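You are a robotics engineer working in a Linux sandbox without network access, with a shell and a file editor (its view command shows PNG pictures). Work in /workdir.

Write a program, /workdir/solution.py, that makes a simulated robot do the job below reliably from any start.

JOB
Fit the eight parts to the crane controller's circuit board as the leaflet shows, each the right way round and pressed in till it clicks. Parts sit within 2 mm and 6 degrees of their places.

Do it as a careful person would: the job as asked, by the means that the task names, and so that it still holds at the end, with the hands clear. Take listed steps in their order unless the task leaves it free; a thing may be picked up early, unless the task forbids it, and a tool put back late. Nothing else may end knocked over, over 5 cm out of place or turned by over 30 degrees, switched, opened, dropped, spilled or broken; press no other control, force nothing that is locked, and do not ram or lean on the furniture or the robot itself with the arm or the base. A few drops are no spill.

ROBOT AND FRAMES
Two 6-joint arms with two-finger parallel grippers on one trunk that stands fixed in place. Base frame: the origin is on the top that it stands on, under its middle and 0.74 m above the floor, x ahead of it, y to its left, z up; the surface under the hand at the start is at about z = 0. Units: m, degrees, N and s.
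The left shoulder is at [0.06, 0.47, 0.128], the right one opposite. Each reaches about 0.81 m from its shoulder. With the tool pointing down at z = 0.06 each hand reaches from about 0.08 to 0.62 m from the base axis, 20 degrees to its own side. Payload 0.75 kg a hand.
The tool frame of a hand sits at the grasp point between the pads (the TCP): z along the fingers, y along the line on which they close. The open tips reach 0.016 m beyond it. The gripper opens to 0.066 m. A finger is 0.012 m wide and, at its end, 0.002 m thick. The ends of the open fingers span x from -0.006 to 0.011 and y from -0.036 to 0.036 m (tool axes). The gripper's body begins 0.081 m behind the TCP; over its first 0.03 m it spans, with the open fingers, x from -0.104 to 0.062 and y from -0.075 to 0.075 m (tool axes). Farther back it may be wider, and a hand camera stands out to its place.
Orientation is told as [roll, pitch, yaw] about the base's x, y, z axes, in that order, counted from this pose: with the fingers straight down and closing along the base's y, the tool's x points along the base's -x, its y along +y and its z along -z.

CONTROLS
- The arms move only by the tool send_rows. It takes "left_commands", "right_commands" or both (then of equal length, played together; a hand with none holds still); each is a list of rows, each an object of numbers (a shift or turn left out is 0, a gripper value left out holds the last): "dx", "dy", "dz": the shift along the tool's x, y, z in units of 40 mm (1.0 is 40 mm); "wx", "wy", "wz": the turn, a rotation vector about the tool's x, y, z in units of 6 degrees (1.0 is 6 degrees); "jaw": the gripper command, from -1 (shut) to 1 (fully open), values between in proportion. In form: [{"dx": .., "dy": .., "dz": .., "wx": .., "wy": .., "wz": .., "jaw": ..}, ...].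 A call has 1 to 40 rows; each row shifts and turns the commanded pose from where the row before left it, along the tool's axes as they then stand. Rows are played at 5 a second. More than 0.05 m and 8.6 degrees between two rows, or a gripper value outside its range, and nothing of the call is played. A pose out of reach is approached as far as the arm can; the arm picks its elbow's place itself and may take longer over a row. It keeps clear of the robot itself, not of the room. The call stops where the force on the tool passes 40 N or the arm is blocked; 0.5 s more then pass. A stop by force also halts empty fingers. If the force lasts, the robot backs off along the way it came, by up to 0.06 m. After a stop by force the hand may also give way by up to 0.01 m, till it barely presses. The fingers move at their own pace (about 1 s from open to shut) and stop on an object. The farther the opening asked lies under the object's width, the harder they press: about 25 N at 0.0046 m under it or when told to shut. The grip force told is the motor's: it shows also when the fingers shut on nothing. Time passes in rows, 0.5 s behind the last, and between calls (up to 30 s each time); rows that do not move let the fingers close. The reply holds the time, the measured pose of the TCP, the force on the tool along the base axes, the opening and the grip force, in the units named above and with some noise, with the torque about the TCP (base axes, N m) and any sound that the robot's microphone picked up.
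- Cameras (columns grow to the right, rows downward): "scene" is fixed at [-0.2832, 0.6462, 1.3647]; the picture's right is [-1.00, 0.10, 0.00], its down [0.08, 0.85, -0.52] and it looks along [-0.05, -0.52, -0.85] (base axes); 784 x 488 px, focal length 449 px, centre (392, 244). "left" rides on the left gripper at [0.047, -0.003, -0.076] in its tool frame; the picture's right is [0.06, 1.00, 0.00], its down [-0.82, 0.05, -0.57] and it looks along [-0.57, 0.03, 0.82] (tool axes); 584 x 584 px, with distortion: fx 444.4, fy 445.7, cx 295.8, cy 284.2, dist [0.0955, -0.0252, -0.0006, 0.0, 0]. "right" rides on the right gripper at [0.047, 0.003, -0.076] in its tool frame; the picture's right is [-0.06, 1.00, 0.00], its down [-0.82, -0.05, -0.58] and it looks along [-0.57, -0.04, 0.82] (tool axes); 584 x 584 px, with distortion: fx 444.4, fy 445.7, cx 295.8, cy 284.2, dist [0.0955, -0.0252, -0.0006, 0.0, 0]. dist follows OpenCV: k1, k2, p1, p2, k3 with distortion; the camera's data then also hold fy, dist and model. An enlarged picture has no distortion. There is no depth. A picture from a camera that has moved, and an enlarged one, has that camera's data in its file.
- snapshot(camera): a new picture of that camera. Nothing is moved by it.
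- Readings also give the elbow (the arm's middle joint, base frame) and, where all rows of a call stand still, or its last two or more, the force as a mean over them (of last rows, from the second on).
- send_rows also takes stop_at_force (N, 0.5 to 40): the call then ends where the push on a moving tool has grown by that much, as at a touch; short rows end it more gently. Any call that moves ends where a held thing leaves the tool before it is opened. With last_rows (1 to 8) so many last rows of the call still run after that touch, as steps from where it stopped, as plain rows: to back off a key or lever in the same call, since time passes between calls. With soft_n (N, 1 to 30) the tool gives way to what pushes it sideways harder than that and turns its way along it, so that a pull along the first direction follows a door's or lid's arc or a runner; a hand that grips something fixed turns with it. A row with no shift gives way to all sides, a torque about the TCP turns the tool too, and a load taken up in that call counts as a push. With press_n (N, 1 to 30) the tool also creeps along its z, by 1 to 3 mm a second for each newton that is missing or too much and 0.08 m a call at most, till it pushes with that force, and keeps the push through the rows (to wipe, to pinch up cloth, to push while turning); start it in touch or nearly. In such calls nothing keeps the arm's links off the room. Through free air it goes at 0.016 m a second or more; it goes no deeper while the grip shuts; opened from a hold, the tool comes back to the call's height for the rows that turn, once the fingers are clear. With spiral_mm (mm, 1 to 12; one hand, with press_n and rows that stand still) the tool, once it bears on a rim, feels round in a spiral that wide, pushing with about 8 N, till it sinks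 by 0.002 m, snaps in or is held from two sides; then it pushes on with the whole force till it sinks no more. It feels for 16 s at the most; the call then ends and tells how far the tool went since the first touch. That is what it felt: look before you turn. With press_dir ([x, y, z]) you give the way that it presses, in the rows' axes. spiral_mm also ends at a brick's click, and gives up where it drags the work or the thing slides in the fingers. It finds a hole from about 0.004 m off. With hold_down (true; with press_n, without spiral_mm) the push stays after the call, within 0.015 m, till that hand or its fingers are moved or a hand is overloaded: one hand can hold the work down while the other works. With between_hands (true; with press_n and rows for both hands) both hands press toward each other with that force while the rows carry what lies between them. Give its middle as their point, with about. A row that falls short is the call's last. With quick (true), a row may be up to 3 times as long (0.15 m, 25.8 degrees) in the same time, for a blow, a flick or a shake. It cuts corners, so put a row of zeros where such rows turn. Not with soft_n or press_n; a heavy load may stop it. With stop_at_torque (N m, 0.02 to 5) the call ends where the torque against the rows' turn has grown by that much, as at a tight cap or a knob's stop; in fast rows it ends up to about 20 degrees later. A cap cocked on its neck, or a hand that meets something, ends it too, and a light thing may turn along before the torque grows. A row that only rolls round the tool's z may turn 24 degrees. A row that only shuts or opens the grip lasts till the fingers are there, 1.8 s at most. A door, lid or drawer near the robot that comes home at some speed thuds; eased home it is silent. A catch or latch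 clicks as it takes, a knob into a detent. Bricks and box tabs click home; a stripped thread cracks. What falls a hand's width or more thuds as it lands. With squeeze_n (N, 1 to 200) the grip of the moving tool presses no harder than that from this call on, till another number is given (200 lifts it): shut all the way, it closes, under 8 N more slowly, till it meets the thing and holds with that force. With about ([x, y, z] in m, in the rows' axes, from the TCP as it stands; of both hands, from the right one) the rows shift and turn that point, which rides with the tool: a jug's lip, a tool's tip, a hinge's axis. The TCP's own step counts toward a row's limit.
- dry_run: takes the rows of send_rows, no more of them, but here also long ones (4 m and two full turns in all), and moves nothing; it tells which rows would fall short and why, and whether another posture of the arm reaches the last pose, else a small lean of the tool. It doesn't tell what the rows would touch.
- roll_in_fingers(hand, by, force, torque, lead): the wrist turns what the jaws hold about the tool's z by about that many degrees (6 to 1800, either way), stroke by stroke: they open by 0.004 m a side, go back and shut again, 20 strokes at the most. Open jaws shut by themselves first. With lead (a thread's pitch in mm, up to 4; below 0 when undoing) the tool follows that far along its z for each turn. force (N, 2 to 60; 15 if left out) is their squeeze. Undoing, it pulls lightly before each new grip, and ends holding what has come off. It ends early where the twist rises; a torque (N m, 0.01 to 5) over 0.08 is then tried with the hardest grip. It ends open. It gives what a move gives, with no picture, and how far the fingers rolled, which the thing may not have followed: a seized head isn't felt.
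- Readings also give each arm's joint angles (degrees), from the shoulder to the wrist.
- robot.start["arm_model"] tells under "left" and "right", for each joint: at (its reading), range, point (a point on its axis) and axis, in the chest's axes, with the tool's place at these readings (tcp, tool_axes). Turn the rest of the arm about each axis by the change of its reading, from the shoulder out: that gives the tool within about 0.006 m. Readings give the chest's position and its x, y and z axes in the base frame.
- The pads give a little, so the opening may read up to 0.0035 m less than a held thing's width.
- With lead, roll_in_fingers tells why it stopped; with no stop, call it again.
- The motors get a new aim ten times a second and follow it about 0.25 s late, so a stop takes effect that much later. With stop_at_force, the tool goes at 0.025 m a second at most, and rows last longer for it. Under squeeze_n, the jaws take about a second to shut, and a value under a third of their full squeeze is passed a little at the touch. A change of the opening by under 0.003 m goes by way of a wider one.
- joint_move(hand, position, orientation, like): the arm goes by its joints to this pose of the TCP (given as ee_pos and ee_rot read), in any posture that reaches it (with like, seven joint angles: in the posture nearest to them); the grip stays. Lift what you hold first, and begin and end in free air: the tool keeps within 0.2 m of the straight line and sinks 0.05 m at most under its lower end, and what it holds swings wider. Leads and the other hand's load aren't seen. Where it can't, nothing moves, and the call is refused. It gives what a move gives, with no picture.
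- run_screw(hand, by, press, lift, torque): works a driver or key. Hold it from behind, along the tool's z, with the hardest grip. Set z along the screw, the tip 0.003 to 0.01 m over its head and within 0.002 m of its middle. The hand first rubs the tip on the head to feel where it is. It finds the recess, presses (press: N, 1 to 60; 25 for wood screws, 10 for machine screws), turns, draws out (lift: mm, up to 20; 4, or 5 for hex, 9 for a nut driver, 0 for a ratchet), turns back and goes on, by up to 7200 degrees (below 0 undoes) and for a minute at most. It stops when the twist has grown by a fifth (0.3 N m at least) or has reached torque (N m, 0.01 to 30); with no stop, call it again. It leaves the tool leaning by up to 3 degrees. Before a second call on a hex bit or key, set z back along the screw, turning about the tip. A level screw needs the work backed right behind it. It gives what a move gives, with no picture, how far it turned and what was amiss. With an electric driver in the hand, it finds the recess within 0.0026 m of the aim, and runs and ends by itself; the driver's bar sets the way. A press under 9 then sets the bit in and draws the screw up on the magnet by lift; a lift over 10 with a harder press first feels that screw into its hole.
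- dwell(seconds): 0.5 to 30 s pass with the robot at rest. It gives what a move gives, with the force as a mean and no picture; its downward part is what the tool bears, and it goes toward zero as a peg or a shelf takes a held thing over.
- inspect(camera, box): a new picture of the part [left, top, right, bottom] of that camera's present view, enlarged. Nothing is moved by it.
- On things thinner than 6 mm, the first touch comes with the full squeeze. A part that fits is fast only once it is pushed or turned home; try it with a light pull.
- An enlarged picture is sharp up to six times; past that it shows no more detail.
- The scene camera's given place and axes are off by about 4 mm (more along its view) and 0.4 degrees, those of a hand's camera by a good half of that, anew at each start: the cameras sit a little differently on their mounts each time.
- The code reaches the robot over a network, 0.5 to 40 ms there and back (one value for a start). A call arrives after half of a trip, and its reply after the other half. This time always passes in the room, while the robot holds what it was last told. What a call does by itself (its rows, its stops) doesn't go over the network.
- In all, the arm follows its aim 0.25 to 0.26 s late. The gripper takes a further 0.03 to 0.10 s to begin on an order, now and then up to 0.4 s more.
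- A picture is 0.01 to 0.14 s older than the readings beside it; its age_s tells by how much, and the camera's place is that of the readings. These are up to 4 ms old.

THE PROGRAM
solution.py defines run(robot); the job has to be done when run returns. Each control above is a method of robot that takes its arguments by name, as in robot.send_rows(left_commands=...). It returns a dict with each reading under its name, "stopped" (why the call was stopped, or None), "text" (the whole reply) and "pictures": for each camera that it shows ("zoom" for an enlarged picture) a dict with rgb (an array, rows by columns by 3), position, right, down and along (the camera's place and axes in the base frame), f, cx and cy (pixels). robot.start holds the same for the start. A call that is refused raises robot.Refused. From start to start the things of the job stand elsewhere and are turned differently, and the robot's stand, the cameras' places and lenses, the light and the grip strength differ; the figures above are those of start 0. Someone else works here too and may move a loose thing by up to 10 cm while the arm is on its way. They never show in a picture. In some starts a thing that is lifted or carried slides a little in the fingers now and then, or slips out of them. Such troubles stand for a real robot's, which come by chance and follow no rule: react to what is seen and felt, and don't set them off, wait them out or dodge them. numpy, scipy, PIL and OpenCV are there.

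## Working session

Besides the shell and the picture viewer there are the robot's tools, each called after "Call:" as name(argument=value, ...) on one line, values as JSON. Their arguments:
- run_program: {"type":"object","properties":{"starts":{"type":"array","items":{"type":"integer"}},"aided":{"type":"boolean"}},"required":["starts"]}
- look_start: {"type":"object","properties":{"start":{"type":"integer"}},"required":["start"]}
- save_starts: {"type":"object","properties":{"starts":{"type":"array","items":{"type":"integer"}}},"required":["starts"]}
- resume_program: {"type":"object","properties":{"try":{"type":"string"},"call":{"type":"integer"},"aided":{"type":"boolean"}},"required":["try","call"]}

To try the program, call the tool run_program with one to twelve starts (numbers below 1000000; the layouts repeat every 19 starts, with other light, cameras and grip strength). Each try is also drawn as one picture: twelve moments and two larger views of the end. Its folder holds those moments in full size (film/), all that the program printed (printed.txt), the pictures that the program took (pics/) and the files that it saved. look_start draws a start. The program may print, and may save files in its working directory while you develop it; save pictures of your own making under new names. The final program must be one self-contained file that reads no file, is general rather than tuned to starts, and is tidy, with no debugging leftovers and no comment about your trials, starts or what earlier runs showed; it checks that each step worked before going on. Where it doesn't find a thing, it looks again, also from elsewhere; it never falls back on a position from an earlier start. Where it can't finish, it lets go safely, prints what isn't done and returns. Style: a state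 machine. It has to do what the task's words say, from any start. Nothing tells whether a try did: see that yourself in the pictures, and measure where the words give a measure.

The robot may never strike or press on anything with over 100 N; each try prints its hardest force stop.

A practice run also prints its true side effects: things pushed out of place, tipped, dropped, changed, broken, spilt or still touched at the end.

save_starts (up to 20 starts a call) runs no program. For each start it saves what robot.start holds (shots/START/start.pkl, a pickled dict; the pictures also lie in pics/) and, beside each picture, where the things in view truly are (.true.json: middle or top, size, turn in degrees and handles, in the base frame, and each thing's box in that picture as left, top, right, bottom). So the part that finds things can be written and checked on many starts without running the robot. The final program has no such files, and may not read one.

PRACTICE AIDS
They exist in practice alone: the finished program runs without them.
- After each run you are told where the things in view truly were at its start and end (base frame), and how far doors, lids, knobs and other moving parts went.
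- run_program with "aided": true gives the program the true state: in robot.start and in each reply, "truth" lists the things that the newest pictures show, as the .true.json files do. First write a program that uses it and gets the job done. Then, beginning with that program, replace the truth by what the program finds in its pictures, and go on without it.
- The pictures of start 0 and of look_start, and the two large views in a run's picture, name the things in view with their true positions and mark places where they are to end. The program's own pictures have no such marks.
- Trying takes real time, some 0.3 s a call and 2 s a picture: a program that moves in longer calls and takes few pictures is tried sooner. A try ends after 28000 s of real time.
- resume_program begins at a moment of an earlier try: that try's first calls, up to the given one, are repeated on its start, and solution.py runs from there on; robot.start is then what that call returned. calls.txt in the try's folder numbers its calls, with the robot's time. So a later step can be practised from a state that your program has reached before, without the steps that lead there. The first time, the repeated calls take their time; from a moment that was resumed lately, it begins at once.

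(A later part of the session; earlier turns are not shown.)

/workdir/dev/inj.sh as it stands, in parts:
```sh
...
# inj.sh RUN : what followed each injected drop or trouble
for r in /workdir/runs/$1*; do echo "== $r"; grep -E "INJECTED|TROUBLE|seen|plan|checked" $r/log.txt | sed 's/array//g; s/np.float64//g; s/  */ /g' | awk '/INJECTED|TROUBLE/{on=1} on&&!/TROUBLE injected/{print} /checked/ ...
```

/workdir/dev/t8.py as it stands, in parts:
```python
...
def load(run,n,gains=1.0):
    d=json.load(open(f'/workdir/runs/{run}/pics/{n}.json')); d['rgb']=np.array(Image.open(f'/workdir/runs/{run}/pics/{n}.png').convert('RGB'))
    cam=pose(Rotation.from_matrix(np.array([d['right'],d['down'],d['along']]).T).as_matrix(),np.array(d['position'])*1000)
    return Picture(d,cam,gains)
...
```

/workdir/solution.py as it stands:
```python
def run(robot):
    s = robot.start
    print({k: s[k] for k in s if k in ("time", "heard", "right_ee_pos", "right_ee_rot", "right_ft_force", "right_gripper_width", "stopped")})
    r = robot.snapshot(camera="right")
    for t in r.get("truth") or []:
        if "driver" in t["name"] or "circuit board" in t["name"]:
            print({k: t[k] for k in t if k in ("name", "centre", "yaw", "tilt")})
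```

Call:
resume_program(try="033_start59", call=266, aided=true)

```text
start 59: the program ran to its end; ended at 435 s after 1 calls; force stops 0; side effects: cb board is still touched; cb driver1 is still touched; picture: runs/036_start59/film.png
truly, at the start (base frame, m): processor module middle [0.154, 0.052, 0.022], turned 14.0 degrees; display module middle [0.089, 0.147, 0.01], turned -61.0 degrees; motor driver middle [0.245, 0.152, 0.026], turned 153.0 degrees; relay middle [0.31, -0.224, 0.027], turned 121.0 degrees; terminal plug middle [0.33, -0.308, 0.025], turned -136.0 degrees; cartridge fuse middle [0.354, -0.007, 0.025], turned -50.0 degrees; speed knob middle [0.103, -0.23, 0.008], turned 166.0 degrees; circuit leaflet middle [0.524, -0.037, 0.133], turned -89.0 degrees; controller circuit board middle [0.238, -0.085, 0.028], turned -90.0 degrees; circuit kit board middle [0.25, -0.085, 0.009], turned -90.0 degrees; teal club t-shirt middle [0.351, 0.331, 0.038], its own corners (two of the hem, then the upper outer ends) [[0.269, 0.344, 0.002], [0.361, 0.358, 0.002], [0.37, 0.231, 0.001], [0.295, 0.407, 0.002]], the middle of its top edge [0.441, 0.272, 0.001], 16% lying open
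truly, at the end (base frame, m): processor module middle [0.212, -0.029, 0.033], turned -90.0 degrees; display module middle [0.266, -0.029, 0.035], turned -90.0 degrees; motor driver middle [0.266, -0.085, 0.037], turned -90.0 degrees; motor driver middle [0.212, -0.085, 0.038], turned -90.0 degrees; relay middle [0.31, -0.224, 0.027], turned 121.0 degrees; speed knob middle [0.103, -0.23, 0.008], turned 166.0 degrees; controller circuit board middle [0.238, -0.085, 0.028], turned -90.0 degrees; circuit kit board middle [0.25, -0.085, 0.009], turned -90.0 degrees; teal club t-shirt middle [0.351, 0.331, 0.038], its own corners (two of the hem, then the upper outer ends) [[0.269, 0.344, 0.002], [0.361, 0.358, 0.002], [0.37, 0.231, 0.001], [0.295, 0.407, 0.002]], the middle of its top edge [0.441, 0.272, 0.001], 16% lying open; circuit leaflet middle [0.524, -0.037, 0.133], turned -89.0 degrees; brass thumb nut middle [0.243, -0.2, -0.334], turned -90.0 degrees; long jib middle [0.213, 0.059, -0.334], turned -90.0 degrees; brass thumb nut middle [0.243, -0.265, -0.334], turned -90.0 degrees; short jib middle [0.273, 0.09, -0.319], turned -90.0 degrees
{'stopped': None, 'time': 435.2, 'right_ee_pos': [0.2121, -0.0875, 0.0499], 'right_ee_rot': [3.5, -1.0, 85.6], 'right_ft_force': [-0.5, 3.5, 18.3], 'right_gripper_width': 0.0212, 'heard': 'pop'}
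{'name': 'motor driver', 'centre': [0.266, -0.085, 0.037], 'yaw': -90.0, 'tilt': 0}
{'name': 'motor driver', 'centre': [0.212, -0.085, 0.038], 'yaw': -90.0, 'tilt': 0}
{'name': 'controller circuit board', 'centre': [0.238, -0.085, 0.028], 'yaw': -90.0, 'tilt': 0}
```

Call:
resume_program(try="033_start59", call=273, aided=true)

```text
start 59: the program ran to its end; ended at 441 s after 1 calls; force stops 0; side effects: none; picture: runs/037_start59/film.png
truly, at the start (base frame, m): processor module middle [0.154, 0.052, 0.022], turned 14.0 degrees; display module middle [0.089, 0.147, 0.01], turned -61.0 degrees; motor driver middle [0.245, 0.152, 0.026], turned 153.0 degrees; relay middle [0.31, -0.224, 0.027], turned 121.0 degrees; terminal plug middle [0.33, -0.308, 0.025], turned -136.0 degrees; cartridge fuse middle [0.354, -0.007, 0.025], turned -50.0 degrees; speed knob middle [0.103, -0.23, 0.008], turned 166.0 degrees; circuit leaflet middle [0.524, -0.037, 0.133], turned -89.0 degrees; controller circuit board middle [0.238, -0.085, 0.028], turned -90.0 degrees; circuit kit board middle [0.25, -0.085, 0.009], turned -90.0 degrees; teal club t-shirt middle [0.351, 0.331, 0.038], its own corners (two of the hem, then the upper outer ends) [[0.269, 0.344, 0.002], [0.361, 0.358, 0.002], [0.37, 0.231, 0.001], [0.295, 0.407, 0.002]], the middle of its top edge [0.441, 0.272, 0.001], 16% lying open
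truly, at the end (base frame, m): processor module middle [0.212, -0.029, 0.033], turned -90.0 degrees; display module middle [0.266, -0.029, 0.035], turned -90.0 degrees; motor driver middle [0.266, -0.085, 0.037], turned -90.0 degrees; motor driver middle [0.212, -0.085, 0.039], turned -90.0 degrees; relay middle [0.31, -0.224, 0.027], turned 121.0 degrees; speed knob middle [0.103, -0.23, 0.008], turned 166.0 degrees; controller circuit board middle [0.238, -0.085, 0.028], turned -90.0 degrees; circuit kit board middle [0.25, -0.085, 0.009], turned -90.0 degrees; teal club t-shirt middle [0.351, 0.331, 0.038], its own corners (two of the hem, then the upper outer ends) [[0.269, 0.344, 0.002], [0.361, 0.358, 0.002], [0.37, 0.231, 0.001], [0.295, 0.407, 0.002]], the middle of its top edge [0.441, 0.272, 0.001], 16% lying open; circuit leaflet middle [0.524, -0.037, 0.133], turned -89.0 degrees; brass thumb nut middle [0.243, -0.2, -0.334], turned -90.0 degrees; long jib middle [0.213, 0.059, -0.334], turned -90.0 degrees
{'stopped': None, 'time': 441.4, 'right_ee_pos': [0.2134, -0.0883, 0.0831], 'right_ee_rot': [3.4, -1.0, 86.2], 'right_ft_force': [0.3, 1.8, -4.5], 'right_gripper_width': 0.0659}
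{'name': 'motor driver', 'centre': [0.266, -0.085, 0.037], 'yaw': -90.0, 'tilt': 0}
{'name': 'motor driver', 'centre': [0.212, -0.085, 0.039], 'yaw': -90.0, 'tilt': 0}
{'name': 'controller circuit board', 'centre': [0.238, -0.085, 0.028], 'yaw': -90.0, 'tilt': 0}
```

```bash
cd /workdir; cp /tmp/solution_033.py solution.py; cat > dev/sounds.py <<'E'
import glob,pickle,collections,sys,re
c=collections.Counter(); n=0
for f in sorted(glob.glob('/workdir/runs/%s*/dbg.pkl'%(sys.argv[1] if len(sys.argv)>1 else ''))):
    try: d=pickle.load(open(f,'rb'))
    except Exception as e: continue
    n+=1
    seq=[(m['call'],m['r'].get('heard')) for m in d['moves'] if m['r'].get('heard')]
    for _,h in seq: c[str(h)]+=1
    if any(h not in('snap',) for _,h in seq): print(f.split('/')[3],[(k,h) for k,h in seq if h!='snap'],'snaps',sum('snap' in h for _,h in seq))
print(n,c)
E
timeout 500 python dev/sounds.py; grep -l pop runs/*/log.txt runs/*/printed.txt 2>/dev/null; ls runs/*/log.txt | wc -l
```

```text
019_start8 [(280, 'pop')] snaps 9
027_start26 [(469, 'pop')] snaps 9
027_start33 [(323, 'pop')] snaps 3
028_start36 [(597, 'pop')] snaps 8
67 Counter({'snap': 310, 'pop': 4})
runs/019_start8/log.txt
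runs/036_start59/printed.txt
67
```

```bash
cd /workdir; f(){ echo "=== $1 $2"; awk -v a=$(($2-$3)) -v b=$(($2+$4)) '{n=substr($1,2)+0; if(n>=a&&n<=b) print}' runs/$1/log.txt | sed 's/array//g; s/np.float64//g; s/  */ /g' | cut -c1-175; }; f 019_start8 280 18 26; f 027_start26 469 8 6; f 027_start33 323 6 4; f 028_start36 597 14 4; python - <<'E'
import pickle
for r,k in (('027_start26',469),('028_start36',597),('019_start8',280),('027_start33',323)):
    d=pickle.load(open(f'/workdir/runs/{r}/dbg.pkl','rb'))
    print(r,[(m['call'],m['r']['heard']) for m in d['moves'] if m['r'].get('heard')])
    print([m['r']['text'][-260:] for m in d['moves'] if m['call']==k][0].replace('\n',' | '))
E
```

```text
=== 019_start8 280
[264 423s] reach [-0.31 0.51 -0.18] [ 1.2 -1.4 2.8]
[265 424s] gripped 21.10 22
[267 426s] held 0.64 194.65 [ 0.4 -0.01 1.02 -0.04 -0.11 0.13]
[267 426s] -- line_up
[272 434s] held 0.55 69.18 [ 0.24 0.36 0.42 0.33 -0.21 -0.17]
[272 434s] board 0.44 531 [-0.09 0.11 0.01 -0.13 -0.42 -0. ]
[272 434s] -- insert
[275 438s] dipped [ 0.14 0.03 -0.03 -0.4 0.07 3.15] [ 0.8 -1.1 3.3] None
[276 439s] push [157.81 -37.49 48.86] [ 1. -5. 8.2] None
[277 439s] push [157.81 -37.49 48.86] [ 0. -1.6 10.5] None
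[278 440s] push [157.87 -37.68 48.82] [-0.1 -3.8 13.8] None
[279 441s] push [157.85 -37.58 48.79] [ 0.9 -1.8 17.4] snap
[280 442s] push [157.83 -37.68 48.78] [-0.2 1.4 19.7] pop
[281 442s] push [157.81 -37.58 48.86] [-0.2 1.9 23.1] None
[282 443s] -- let_go
[284 446s] -- check
[286 447s] board 0.46 882 [-0.06 0.06 0.02 -0.27 -0.39 0.02]
[286 447s] checked motor 0.57 [-0.22 0.2 0.09 -0.26 -0.06 1.45] True ('motor ', ([162., -36., 39.]), -90.0, 0)
[286 447s] -- press
[290 452s] push [157.99 -36.81 65.92] [-0.3 -2.8 13.7] None
[291 452s] push [157.97 -36.8 65.89] [-0.2 -2.4 15.4] None
[293 455s] -- check
[295 456s] board 0.47 927 [-0.07 0.1 0.01 -0.21 -0.63 -0.01]
[295 456s] checked motor 0.58 [-0.4 -0.27 0.01 -0.03 0.17 0.69] True ('motor ', ([162., -36., 37.]), -90.0, 0)
[295 456s] -- tick_off
[295 456s] -- take_stock
[295 456s] -- choose
[295 456s] plan relay left down at [153. 142. 23.] rest 90 width 21 36 slant 8 6 roll 1
[295 456s] -- pick
[297 462s] relocated 0.68 198.69 [-1.5 0.79 -0.19 1.07 0.07 -1.12]
[299 464s] reach [-0.79 1.1 -0.19] [-0.8 -1.4 3.6]
[300 466s] gripped 20.00 21
[302 467s] held 0.63 168.40 [ 0. -0.01 0.59 -0.52 -0.21 0.38]
[302 467s] -- put_down
[304 471s] down [-0.32 -0.18 -0.16 1.88 1.01 2.19] [ 0.1 -0.8 11.2]
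=== 027_start26 469
[461 768s] seen [('motor ', 378, 21, 0.61)] (([214., -86., 37.]), -89, 0, 'low 25.3') TRUE ('motor ', ([187., -84., 37.]), -78.0, 118)
[461 768s] -- take_stock
[461 768s] -- choose
[461 768s] plan motor driver right fits width 14 29 slant 0 0 
[461 768s] -- pick
[463 774s] relocated 0.65 457.13 [ 0.09 -0.3 -0.01 0.37 -0.06 0.51]
[465 776s] reach [-1.54 1.74 -0.94] [1.1 1.4 3.1]
[467 779s] reach [0.83 0.51 0.38] [1. 2.1 3.5]
[468 780s] gripped 12.80 14
[470 782s] held 0.67 311.55 [ 0.51 -1.12 0.06 -0.48 -0.23 0.05]
[470 782s] -- line_up
[474 786s] held 0.69 229.28 [ 0.74 1.91 0.14 0.58 -0.2 -0.11]
[474 786s] board 0.42 520 [-0.07 -0.04 0.08 -0.35 -0.26 0.25]
[474 786s] -- insert
=== 027_start33 323
[319 530s] relocated 0.68 245.88 [ 0.67 -0.06 -0.11 0.6 -0.32 0.55]
[321 533s] reach [-0.11 -0.58 -0.9 ] [1.1 1.2 3.6]
[322 534s] gripped 21.30 22
[324 535s] held 0.74 206.50 [ 0.91 -0.73 -0.01 -0.48 -0.09 0.46]
[324 535s] -- line_up
[327 538s] held 0.62 79.61 [ 0.07 -0.41 0.25 -0.12 -0.07 0.15]
[327 538s] board 0.07 559 [ 0.03 0.01 0.04 0.14 -1.26 6.13]
[327 538s] TROUBLE the board is not to be seen 
[327 538s] -- recover
=== 028_start36 597
[584 941s] seen [('termin', 208, 30, 0.64)] (([298., -51., 36.]), 43, 180, 'low 24.6') TRUE ('termin', ([297., -50., 36.]), 43.0, 180)
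[584 941s] -- take_stock
[584 941s] -- choose
[584 941s] plan terminal plug left down at [392. -45. 23.] rest 90 width 22 30 slant 45 42 roll 2
[584 941s] -- pick
[587 952s] relocated 0.63 254.38 [-0.37 0.2 0.3 0.55 0.54 -0.49]
[595 962s] reach [-0.2 0.98 -1.4 ] [-3.6 5.4 2.3]
[596 963s] gripped 20.90 22
[598 965s] held 0.69 202.03 [ 0.16 -0.38 0.04 -0.41 0.18 0.06]
[598 965s] -- put_down
[600 972s] down [-0.18 -0.33 0.17 1.44 1.64 3.41] [ 1. -0.9 4. ]
027_start26 [(222, 'snap'), (279, 'snap'), (409, 'snap'), (469, 'pop'), (488, 'snap'), (566, 'snap'), (642, 'snap'), (675, 'snap'), (700, 'snap'), (783, 'snap')]
[69.4, 15.5, 0.0, 96.8, -1.5, 67.4, -114.4] | right_elbow: [0.1128, -0.3421, 0.3991] | right joints allow a turn about the tool's z of: [290.0, -60.0] | chest position: [0.0, -0.0001, 0.1281] | chest axes: [[1.0, 0.0, 0.0], [0.0, 1.0, 0.0], [0.0, 0.0, 1.0]] | heard: pop
028_start36 [(119, 'snap'), (149, 'snap'), (244, 'snap'), (474, 'snap'), (534, 'snap'), (597, 'pop'), (650, 'snap'), (711, 'snap'), (813, 'snap')]
[25.8, -39.4, 0.0, 119.3, -1.1, 99.4, 24.5] | right_elbow: [-0.0695, -0.5317, 0.401] | left joints allow a turn about the tool's z of: [250.0, -90.0] | chest position: [0.0001, 0.0001, 0.128] | chest axes: [[1.0, 0.0, 0.0], [0.0, 1.0, 0.0], [0.0, 0.0, 1.0]] | heard: pop
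019_start8 [(119, 'snap'), (181, 'snap'), (224, 'snap'), (279, 'snap'), (280, 'pop'), (289, 'snap'), (364, 'snap'), (427, 'snap'), (463, 'snap'), (492, 'snap')]
4.6, -39.4, 0.0, 118.2, 3.1, 100.5, 31.0] | right_elbow: [-0.0695, -0.53, 0.3969] | left joints allow a turn about the tool's z of: [160.0, -180.0] | chest position: [-0.0, 0.0, 0.128] | chest axes: [[1.0, 0.0, 0.0001], [0.0, 1.0, 0.0], [-0.0001, 0.0, 1.0]] | heard: pop
027_start33 [(136, 'snap'), (216, 'snap'), (262, 'snap'), (323, 'pop')]
 [60.6, 33.1, 0.0, 69.8, -0.6, 75.8, -30.6] | right_elbow: [0.1658, -0.2843, 0.3487] | right joints allow a turn about the tool's z of: [200.0, -140.0] | chest position: [0.0001, 0.0, 0.1281] | chest axes: [[1.0, 0.0, 0.0], [0.0, 1.0, 0.0], [0.0, 0.0, 1.0]] | heard: pop
```

```bash
cd /workdir; ls; wc -l src/*.py; cat src/d_arm.py
```

```text
dev
pics
runs
shots
solution.py
src
start0
v
   160 src/a_geom.py
   183 src/b_model.py
   291 src/c_vision.py
   326 src/d_arm.py
   219 src/e_parts.py
   266 src/f_room.py
   271 src/g_plan.py
   520 src/h_job.py
  2236 total


# ---------------------------------------------------------------- the arms

JOINTS = [0, 1, 3, 4, 5, 6]
OPEN = 66.0
STRAIGHT_ELBOW = 11.0
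STIFFNESS = np.array([5.0, 4.9, 4.3, 0.8, 0.9, 0.5])  # N m a degree


class Trouble(Exception):
    """A step did not work out."""


class Arm:
    """One arm with its gripper and camera.

    Joint angles are always as the motors read them. `errors` holds what lies between those and
    the real arm: the six joints' zeros, the stand's turn and shift, and the camera's turn. `lag`
    holds by how much each joint's command must lead it: against friction, and for each 100 mm
    of its load's lever. The robot doesn't tell its command, so `command` is reckoned from the
    rows and corrected, together with `lag`, by a Kalman filter with the covariance `doubt`.
    """

    def __init__(self, robot, side):
        self.robot, self.side = robot, side
        model = robot.start["arm_model"][side]
        chest = pose(Rotation.from_matrix(np.array(robot.start["chest axes"]).T).as_matrix(),
                     np.array(robot.start["chest position"]) * 1000)
        self.datum, self.limits = np.array(model["at"])[JOINTS], np.array(model["range"])[JOINTS]
        self.pivots = carry(chest, np.array(model["point"])[JOINTS] * 1000)
        self.axes = unit(np.array(model["axis"])[JOINTS]) @ chest[:3, :3].T
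        self.datum_tool = chest @ pose(Rotation.from_matrix(np.array(model["tool_axes"]).T).as_matrix(),
                                       np.array(model["tcp"]) * 1000)
        self.errors, self.sightings, self.clicks = np.zeros(15), [], 0
        self.lag = np.array([[0.27, 0.48, 0.5, 0.08, 0.12, 0.37], [0, 0.22, 0.15, 0.2, 0.3, 0]])
        self.doubt = np.diag(np.r_[np.zeros(6), np.full(6, 0.1), 0, 0.05, 0.05, 0.1, 0.2, 0] ** 2)
        self.read(robot.start)
        self.forget_command()
        self.asked, self.bias = OPEN, np.zeros(6)
        data = robot.start["pictures"][side]
        axes = Rotation.from_matrix(np.array([data["right"], data["down"], data["along"]]).T)
        self.plain_mount = inv(self.chain(self.q)[0]) @ pose(axes.as_matrix(),
                                                             np.array(data["position"]) * 1000)
        self.lens, self.gains = data, np.ones(3)

    # -- kinematics

    def chain(self, q):
        """The tool's pose, and the joints' pivots and axes, as the motors see them."""
        turns = spin(self.axes * (q - self.datum)[..., None])
        m, pivots, axes = np.eye(4), [], []
        for k in range(6):
            m = m @ pose(turns[..., k, :, :], self.pivots[k] - turns[..., k, :, :] @ self.pivots[k])
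            pivots.append(m[..., :3, :3] @ self.pivots[k] + m[..., :3, 3])
            axes.append(m[..., :3, :3] @ self.axes[k])
        return m @ self.datum_tool, np.stack(pivots, -2), np.stack(axes, -2)

    def unchain(self, tools, q):
        """Joint angles near q for these poses as the motors see them, and whether they get there."""
        q = np.broadcast_to(q, tools.shape[:-2] + (6,)).copy()
        for _ in range(25):
            m, pivots, axes = self.chain(q)
            miss = np.concatenate([spin_of(tools[..., :3, :3] @ np.swapaxes(m[..., :3, :3], -1, -2)) * 4,
                                   tools[..., :3, 3] - m[..., :3, 3]], -1)
            if np.abs(miss).max() < 1e-3:
                break
            slopes = np.concatenate([axes * 4, np.radians(np.cross(axes, m[..., None, :3, 3] - pivots))], -1)
            step = np.linalg.solve(slopes @ np.swapaxes(slopes, -1, -2) + 1e-3 * np.eye(6),
                                   slopes @ miss[..., None])[..., 0]
            q += step * np.minimum(1, 25 / (np.abs(step).max(-1, keepdims=True) + 1e-9))
        return q, np.abs(miss).max(-1) < 0.05

    def stand(self, errors):
        return nudge(np.eye(4), errors[6:12], self.pivots[1])

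    def forward(self, q, errors=None):
        errors = self.errors if errors is None else errors
        return self.stand(errors) @ self.chain(q + errors[:6])[0]

    def solve(self, tools, near=None):
        """Joint angles for these true poses, and how far they keep from their limits."""
        tools = inv(self.stand(self.errors)) @ tools
        if near is None:
            def bearings(m):
                out = heading(m[..., :3, 3] - 200 * m[..., :3, 2] - self.pivots[1])
                return out, heading(m[..., :3, 1]) - out

            (out, roll), (out_now, roll_now) = bearings(tools), bearings(self.datum_tool)
            near = np.broadcast_to([0.0, 15, 75, 0, 90, 0], out.shape + (6,)).copy()
            near[..., 0] = wrap(self.datum[0] + np.sign(self.axes[0, 2]) * (out - out_now))
            near[..., 5] = wrap(self.datum[5] + np.sign(self.axes[5, 2]) * (roll - roll_now))
        q, reached = self.unchain(tools, near)
        q = wrap(q - self.errors[:6])
        low = np.maximum(self.limits[:, 0], [-180, -180, STRAIGHT_ELBOW + 13, -110, 15, -180])
        high = np.minimum(self.limits[:, 1], [180, 180, 180, 110, 180, 180])
        return q, np.where(reached, np.minimum(q - low, high - q).min(-1), -99)

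    def reach(self, tools, near=None):
        """Joint angles for poses that the arm is about to go to."""
        q, margin = self.solve(tools, near)
        if margin.min() < -5:
            raise Trouble(f"the {self.side} arm doesn't reach so far")
        return q

    def base_room(self, q, width):
        """How far the gripper stays outside the zone round the arm's base that the robot guards."""
        points = carry_each(self.chain(q)[0], gripper_points(width))
        out = norm(points[..., :2] - self.pivots[1, :2], axis=-1)
        return np.maximum(out - 115, points[..., 2] - 68).min(-1)

    @property
    def tool(self):
        return self.forward(self.q)

    def mount_with(self, errors):
        return self.plain_mount @ pose(spin(errors[12:]))

    @property
    def mount(self):
        return self.mount_with(self.errors)

    def note_sighting(self, picture, fit):
        spread = inv(fit.certainty) + np.diag([0.12] * 3 + [0.4] * 3) ** 2
        self.sightings.append((self.q, inv(picture.camera) @ fit.pose, np.linalg.cholesky(inv(spread)).T))

    def sighting_misses(self, errors, board):
        """By how much the board's sightings disagree with these errors, in their own spreads."""
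        if not self.sightings:
            return np.zeros(0)
        cameras = self.forward(np.array([q for q, _, _ in self.sightings]), errors) @ self.mount_with(errors)
        return np.concatenate([weight @ step_between(board, camera @ seen)
                               for camera, (_, seen, weight) in zip(cameras, self.sightings)])

    # -- moving

    def read(self, reply):
        name = self.side + "_"
        rot = Rotation.from_euler("xyz", reply[name + "ee_rot"], degrees=True).as_matrix() @ DOWN
        self.q = self.unchain(pose(rot, np.array(reply[name + "ee_pos"]) * 1000),
                              np.array(reply[name + "joint angles"])[JOINTS])[0]
        self.width = reply[name + "gripper_width"] * 1000
        self.force = np.array(reply[name + "ft_force"])
        self.reply = reply
        self.clicks += any(word in str(reply.get("heard")) for word in ("snap", "click"))

    def levers(self, q):
        tool, pivots, axes = self.chain(q)
        return np.cross(axes, carry(tool, -140 * Z) - pivots)[:, 2] / 100

    def twists(self):
        """The tool's turn and its shift at the base's origin, for one degree of each joint."""
        _, pivots, axes = self.chain(self.q)
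        return np.c_[axes, np.radians(np.cross(pivots, axes))].T

    def command_for(self, q, way):
        """The command that brings the joints to q when they come this way (-1, 0 or 1 each)."""
        return q + self.lag[0] * way + self.lag[1] * self.levers(q)

    def learn_lag(self, way):
        """Learns from where the joints have come to rest after running this way through free air."""
        per_twist = inv(self.twists())
        slopes = np.c_[-per_twist, np.diag(way), np.diag(self.levers(self.q))]
        noise = np.diag(np.where(way, 0.22, 0.6) ** 2)
        gain = self.doubt @ slopes.T @ inv(slopes @ self.doubt @ slopes.T + noise)
        change = gain @ (self.command - self.command_for(self.q, way))
        self.command = self.command + per_twist @ change[:6]
        self.lag += change[6:].reshape(2, 6)
        self.doubt -= gain @ slopes @ self.doubt

    def forget_command(self, spread=0.5):
        """After a touch the robot moves its command by an amount that it does not tell."""
        self.command = self.command_for(self.q, np.zeros(6))
        self.doubt[:6], self.doubt[:, :6] = 0, 0
        self.doubt[:6, :6] = spread ** 2 * self.twists() @ self.twists().T

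    def send(self, commands, pace=40.0, rest=0):
        """Plays joint commands as rows of at most `pace` mm."""
        rows, last = [], self.command
        for command in commands:
            if command[2] < STRAIGHT_ELBOW + 2:
                raise Trouble(f"the {self.side} arm doesn't reach so far")
            for count in itertools.count(1):
                tools = self.chain(np.linspace(last, command, count + 1))[0]
                steps = inv(tools[:-1]) @ tools[1:]
                moves, turns = steps[:, :3, 3], spin_of(steps[:, :3, :3])
                if norm(moves, axis=1).max() <= pace and norm(turns, axis=1).max() <= 8.2:
                    break
            rows += [dict(zip(("dx", "dy", "dz", "wx", "wy", "wz"), row))
                     for row in np.c_[moves / 40, turns / 6].tolist()]
            last = command
        rows += [{} for _ in range(rest)]
        rows[0]["jaw"] = float(np.clip(self.asked / 33 - 1, -1, 1))
        for k in range(0, len(rows), 40):
            self.read(self.robot.send_rows(**{self.side + "_commands": rows[k:k + 40]}))
            DEBUG.sent(self, last, rows[k:k + 40], {})  #DBG
            if self.reply["stopped"]:
                self.forget_command(1.0)
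                raise Trouble(f"the {self.side} arm {self.reply['stopped'].split(';')[0]}")
        self.command = np.array(last)
        if any("out of reach" in key for key in self.reply):
            DEBUG.say("short", [v for k, v in self.reply.items() if "reach" in k])  #DBG
            self.forget_command(1.0)

    def follow(self, path, pace=40.0, rest=0):
        """Runs through these joint angles in free air, leading each joint against its friction."""
        commands, last = [], self.q
        for q in path:
            way, far = np.sign(q - last) * (np.abs(q - last) > 0.25), np.abs(q - last) > 1.2
            commands.append(self.command_for(q, way))
            last = q
        self.aim = last  #DBG
        self.send(commands, pace, rest)
        if np.abs(self.q - last).max() > 5:
            self.forget_command(2.0)
            DEBUG.say("short", last, self.q)  #DBG
            raise Trouble(f"the {self.side} arm fell short")
        if far.sum() > 3:
            self.learn_lag(way * far)
            self.bias = np.zeros(6)

    def slide(self, move):
        """Shifts the tool along a straight line, as far as the arm reaches."""
        tools = between(self.tool, shift(move) @ self.tool, int(norm(move) / 20) + 1)
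        path, margins = self.solve(tools, self.q)
        if margins[0] > -5:
            self.follow(path[np.minimum.accumulate(margins) > -5], 10.0)

    def push(self, over, force):
        """Presses straight down with about this force (N), keeping the tool plumb over a pose."""
        q = self.reach(shift((self.tool - over)[2, 3] * Z) @ over, self.q)
        tool, pivots, axes = self.chain(q)
        levers = -np.cross(axes, carry(tool, TIP) - pivots)[:, 2] / 1000
        self.send([self.command_for(q, np.sign(levers) * (np.abs(levers) > 0.1)) + force * levers / STIFFNESS])

    def relax(self):
        self.send([self.command_for(self.q, np.zeros(6))])

    def trim(self, goal, joints, tolerance):
        """Swings these joints to their goal, again and again, till each is within `tolerance` mm."""
        tool, pivots, axes = self.chain(self.q)
        reach = np.radians(np.maximum(norm(np.cross(axes, carry(tool, TIP) - pivots), axis=1), 45))
        way, lead = np.where(goal > self.q, 1.0, -1.0), np.zeros(6)
        for _ in range(6):
            off = joints & (np.abs(goal - self.q) * reach > tolerance)
            if not off.any():
                break
            command = self.command_for(np.where(joints & ~off, self.q, goal), way * off) + lead * off
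            wound_up = command - way * off * (2 * self.lag[0] + 1.2)
            self.send([wound_up, wound_up, (wound_up + command) / 2, command])
            lead += 0.8 * off * (goal - self.q)

    def dip(self, goal, back, tolerance, free=True):
        """Comes to a pose from `back` mm beyond it, as exactly as friction allows. Returns the miss.

        The joints that hardly move on the way are set first. What the others miss by is added to
        their aim for the next dip.
        """
        start = shift(back) @ goal
        top = self.reach(start, self.q)
        path = self.reach(between(start, goal, max(2, round(norm(back) / 7.5))), top)
        moving = np.abs(path[-1] - top) > 0.9
        way = np.sign(path[-1] - top) * moving
        top, path = np.where(moving, top, path[-1]), np.where(moving, path, path[-1])
        if np.abs(top - self.q).max() > 1.2:
            self.send([self.command_for(top, np.sign(top - self.q) * (np.abs(top - self.q) > 0.4))], 15.0)
        self.trim(top, ~moving, tolerance)
        path = np.where(moving, path + self.bias, self.q)
        self.aim = path[-1]  #DBG
        self.send([self.command_for(q, way) for q in path])
        if free:
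            self.bias = np.clip(self.bias + 0.8 * moving * (path[-1] - self.bias - self.q), -1.5, 1.5)
        return step_between(goal, self.tool, TIP)

    def grip(self, width):
        self.asked = width
        self.send([], rest=1)

    # -- looking

    def picture(self, data):
        fingers = [carry(self.tool, corners) for corners in finger_solids(self.width)]
        picture = Picture(data, self.tool @ self.mount, self.gains).without(fingers)
        DEBUG.picture(self, data, picture)  #DBG
        return picture

    def snapshot(self):
        return self.picture(self.robot.snapshot(camera=self.side)["pictures"][self.side])

    def close_up(self, point, radius):
        """An enlarged picture of what lies within `radius` of a point."""
        local = carry(inv(self.tool @ self.mount), point)
        size = np.array(self.lens["rgb"].shape[1::-1])
        half = np.clip(radius * self.lens["f"] / max(local[2], 20), 50, size.min() / 2)
        middle = local[:2] / max(local[2], 20) * self.lens["f"] + [self.lens["cx"], self.lens["cy"]]
        middle = np.clip(middle, half, size - half)
        frame = np.r_[middle - half, middle + half].astype(int).tolist()
        return self.picture(self.robot.inspect(camera=self.side, box=frame)["pictures"]["zoom"])

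    def aimed(self, points, bearings, leans, distances, raised=0.22):
        """Tool poses whose camera has a point this far off and this much above its middle.

        The camera looks along the bearing; a lean of 0 leaves the fingers straight down.
        """
        rot = spin(np.multiply.outer(bearings, Z)) @ spin(np.multiply.outer(leans, -Y)) @ DOWN
        sight = np.multiply.outer(distances, self.mount[:3, :3] @ unit(np.array([0, -raised, 1])))
        return pose(rot, points - (rot @ (sight + self.mount[:3, 3])[..., None])[..., 0])


def calibrate(arms, board):
    """Sets the arms' errors from their sightings of the board. Returns the board's pose."""
    spreads = np.r_[np.full(6, 3.0), np.full(3, 0.4), np.full(3, 3.0), np.full(3, 0.3)]

    def unpack(x):
        return x[3:].reshape(-1, 15), nudge(board, np.r_[0, 0, x[:3], 0])

    def misses(x):
        errors, moved = unpack(x)
        return np.concatenate([x[:3] / 1000, (errors / spreads).ravel()]
                              + [arm.sighting_misses(e, moved) for arm, e in zip(arms, errors)])

    start = np.concatenate([np.zeros(3)] + [arm.errors for arm in arms])
    errors, moved = unpack(least_squares(misses, start, loss="soft_l1", f_scale=2.5, max_nfev=25).x)
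    for arm, e in zip(arms, errors):
        arm.errors = e
    return moved
```

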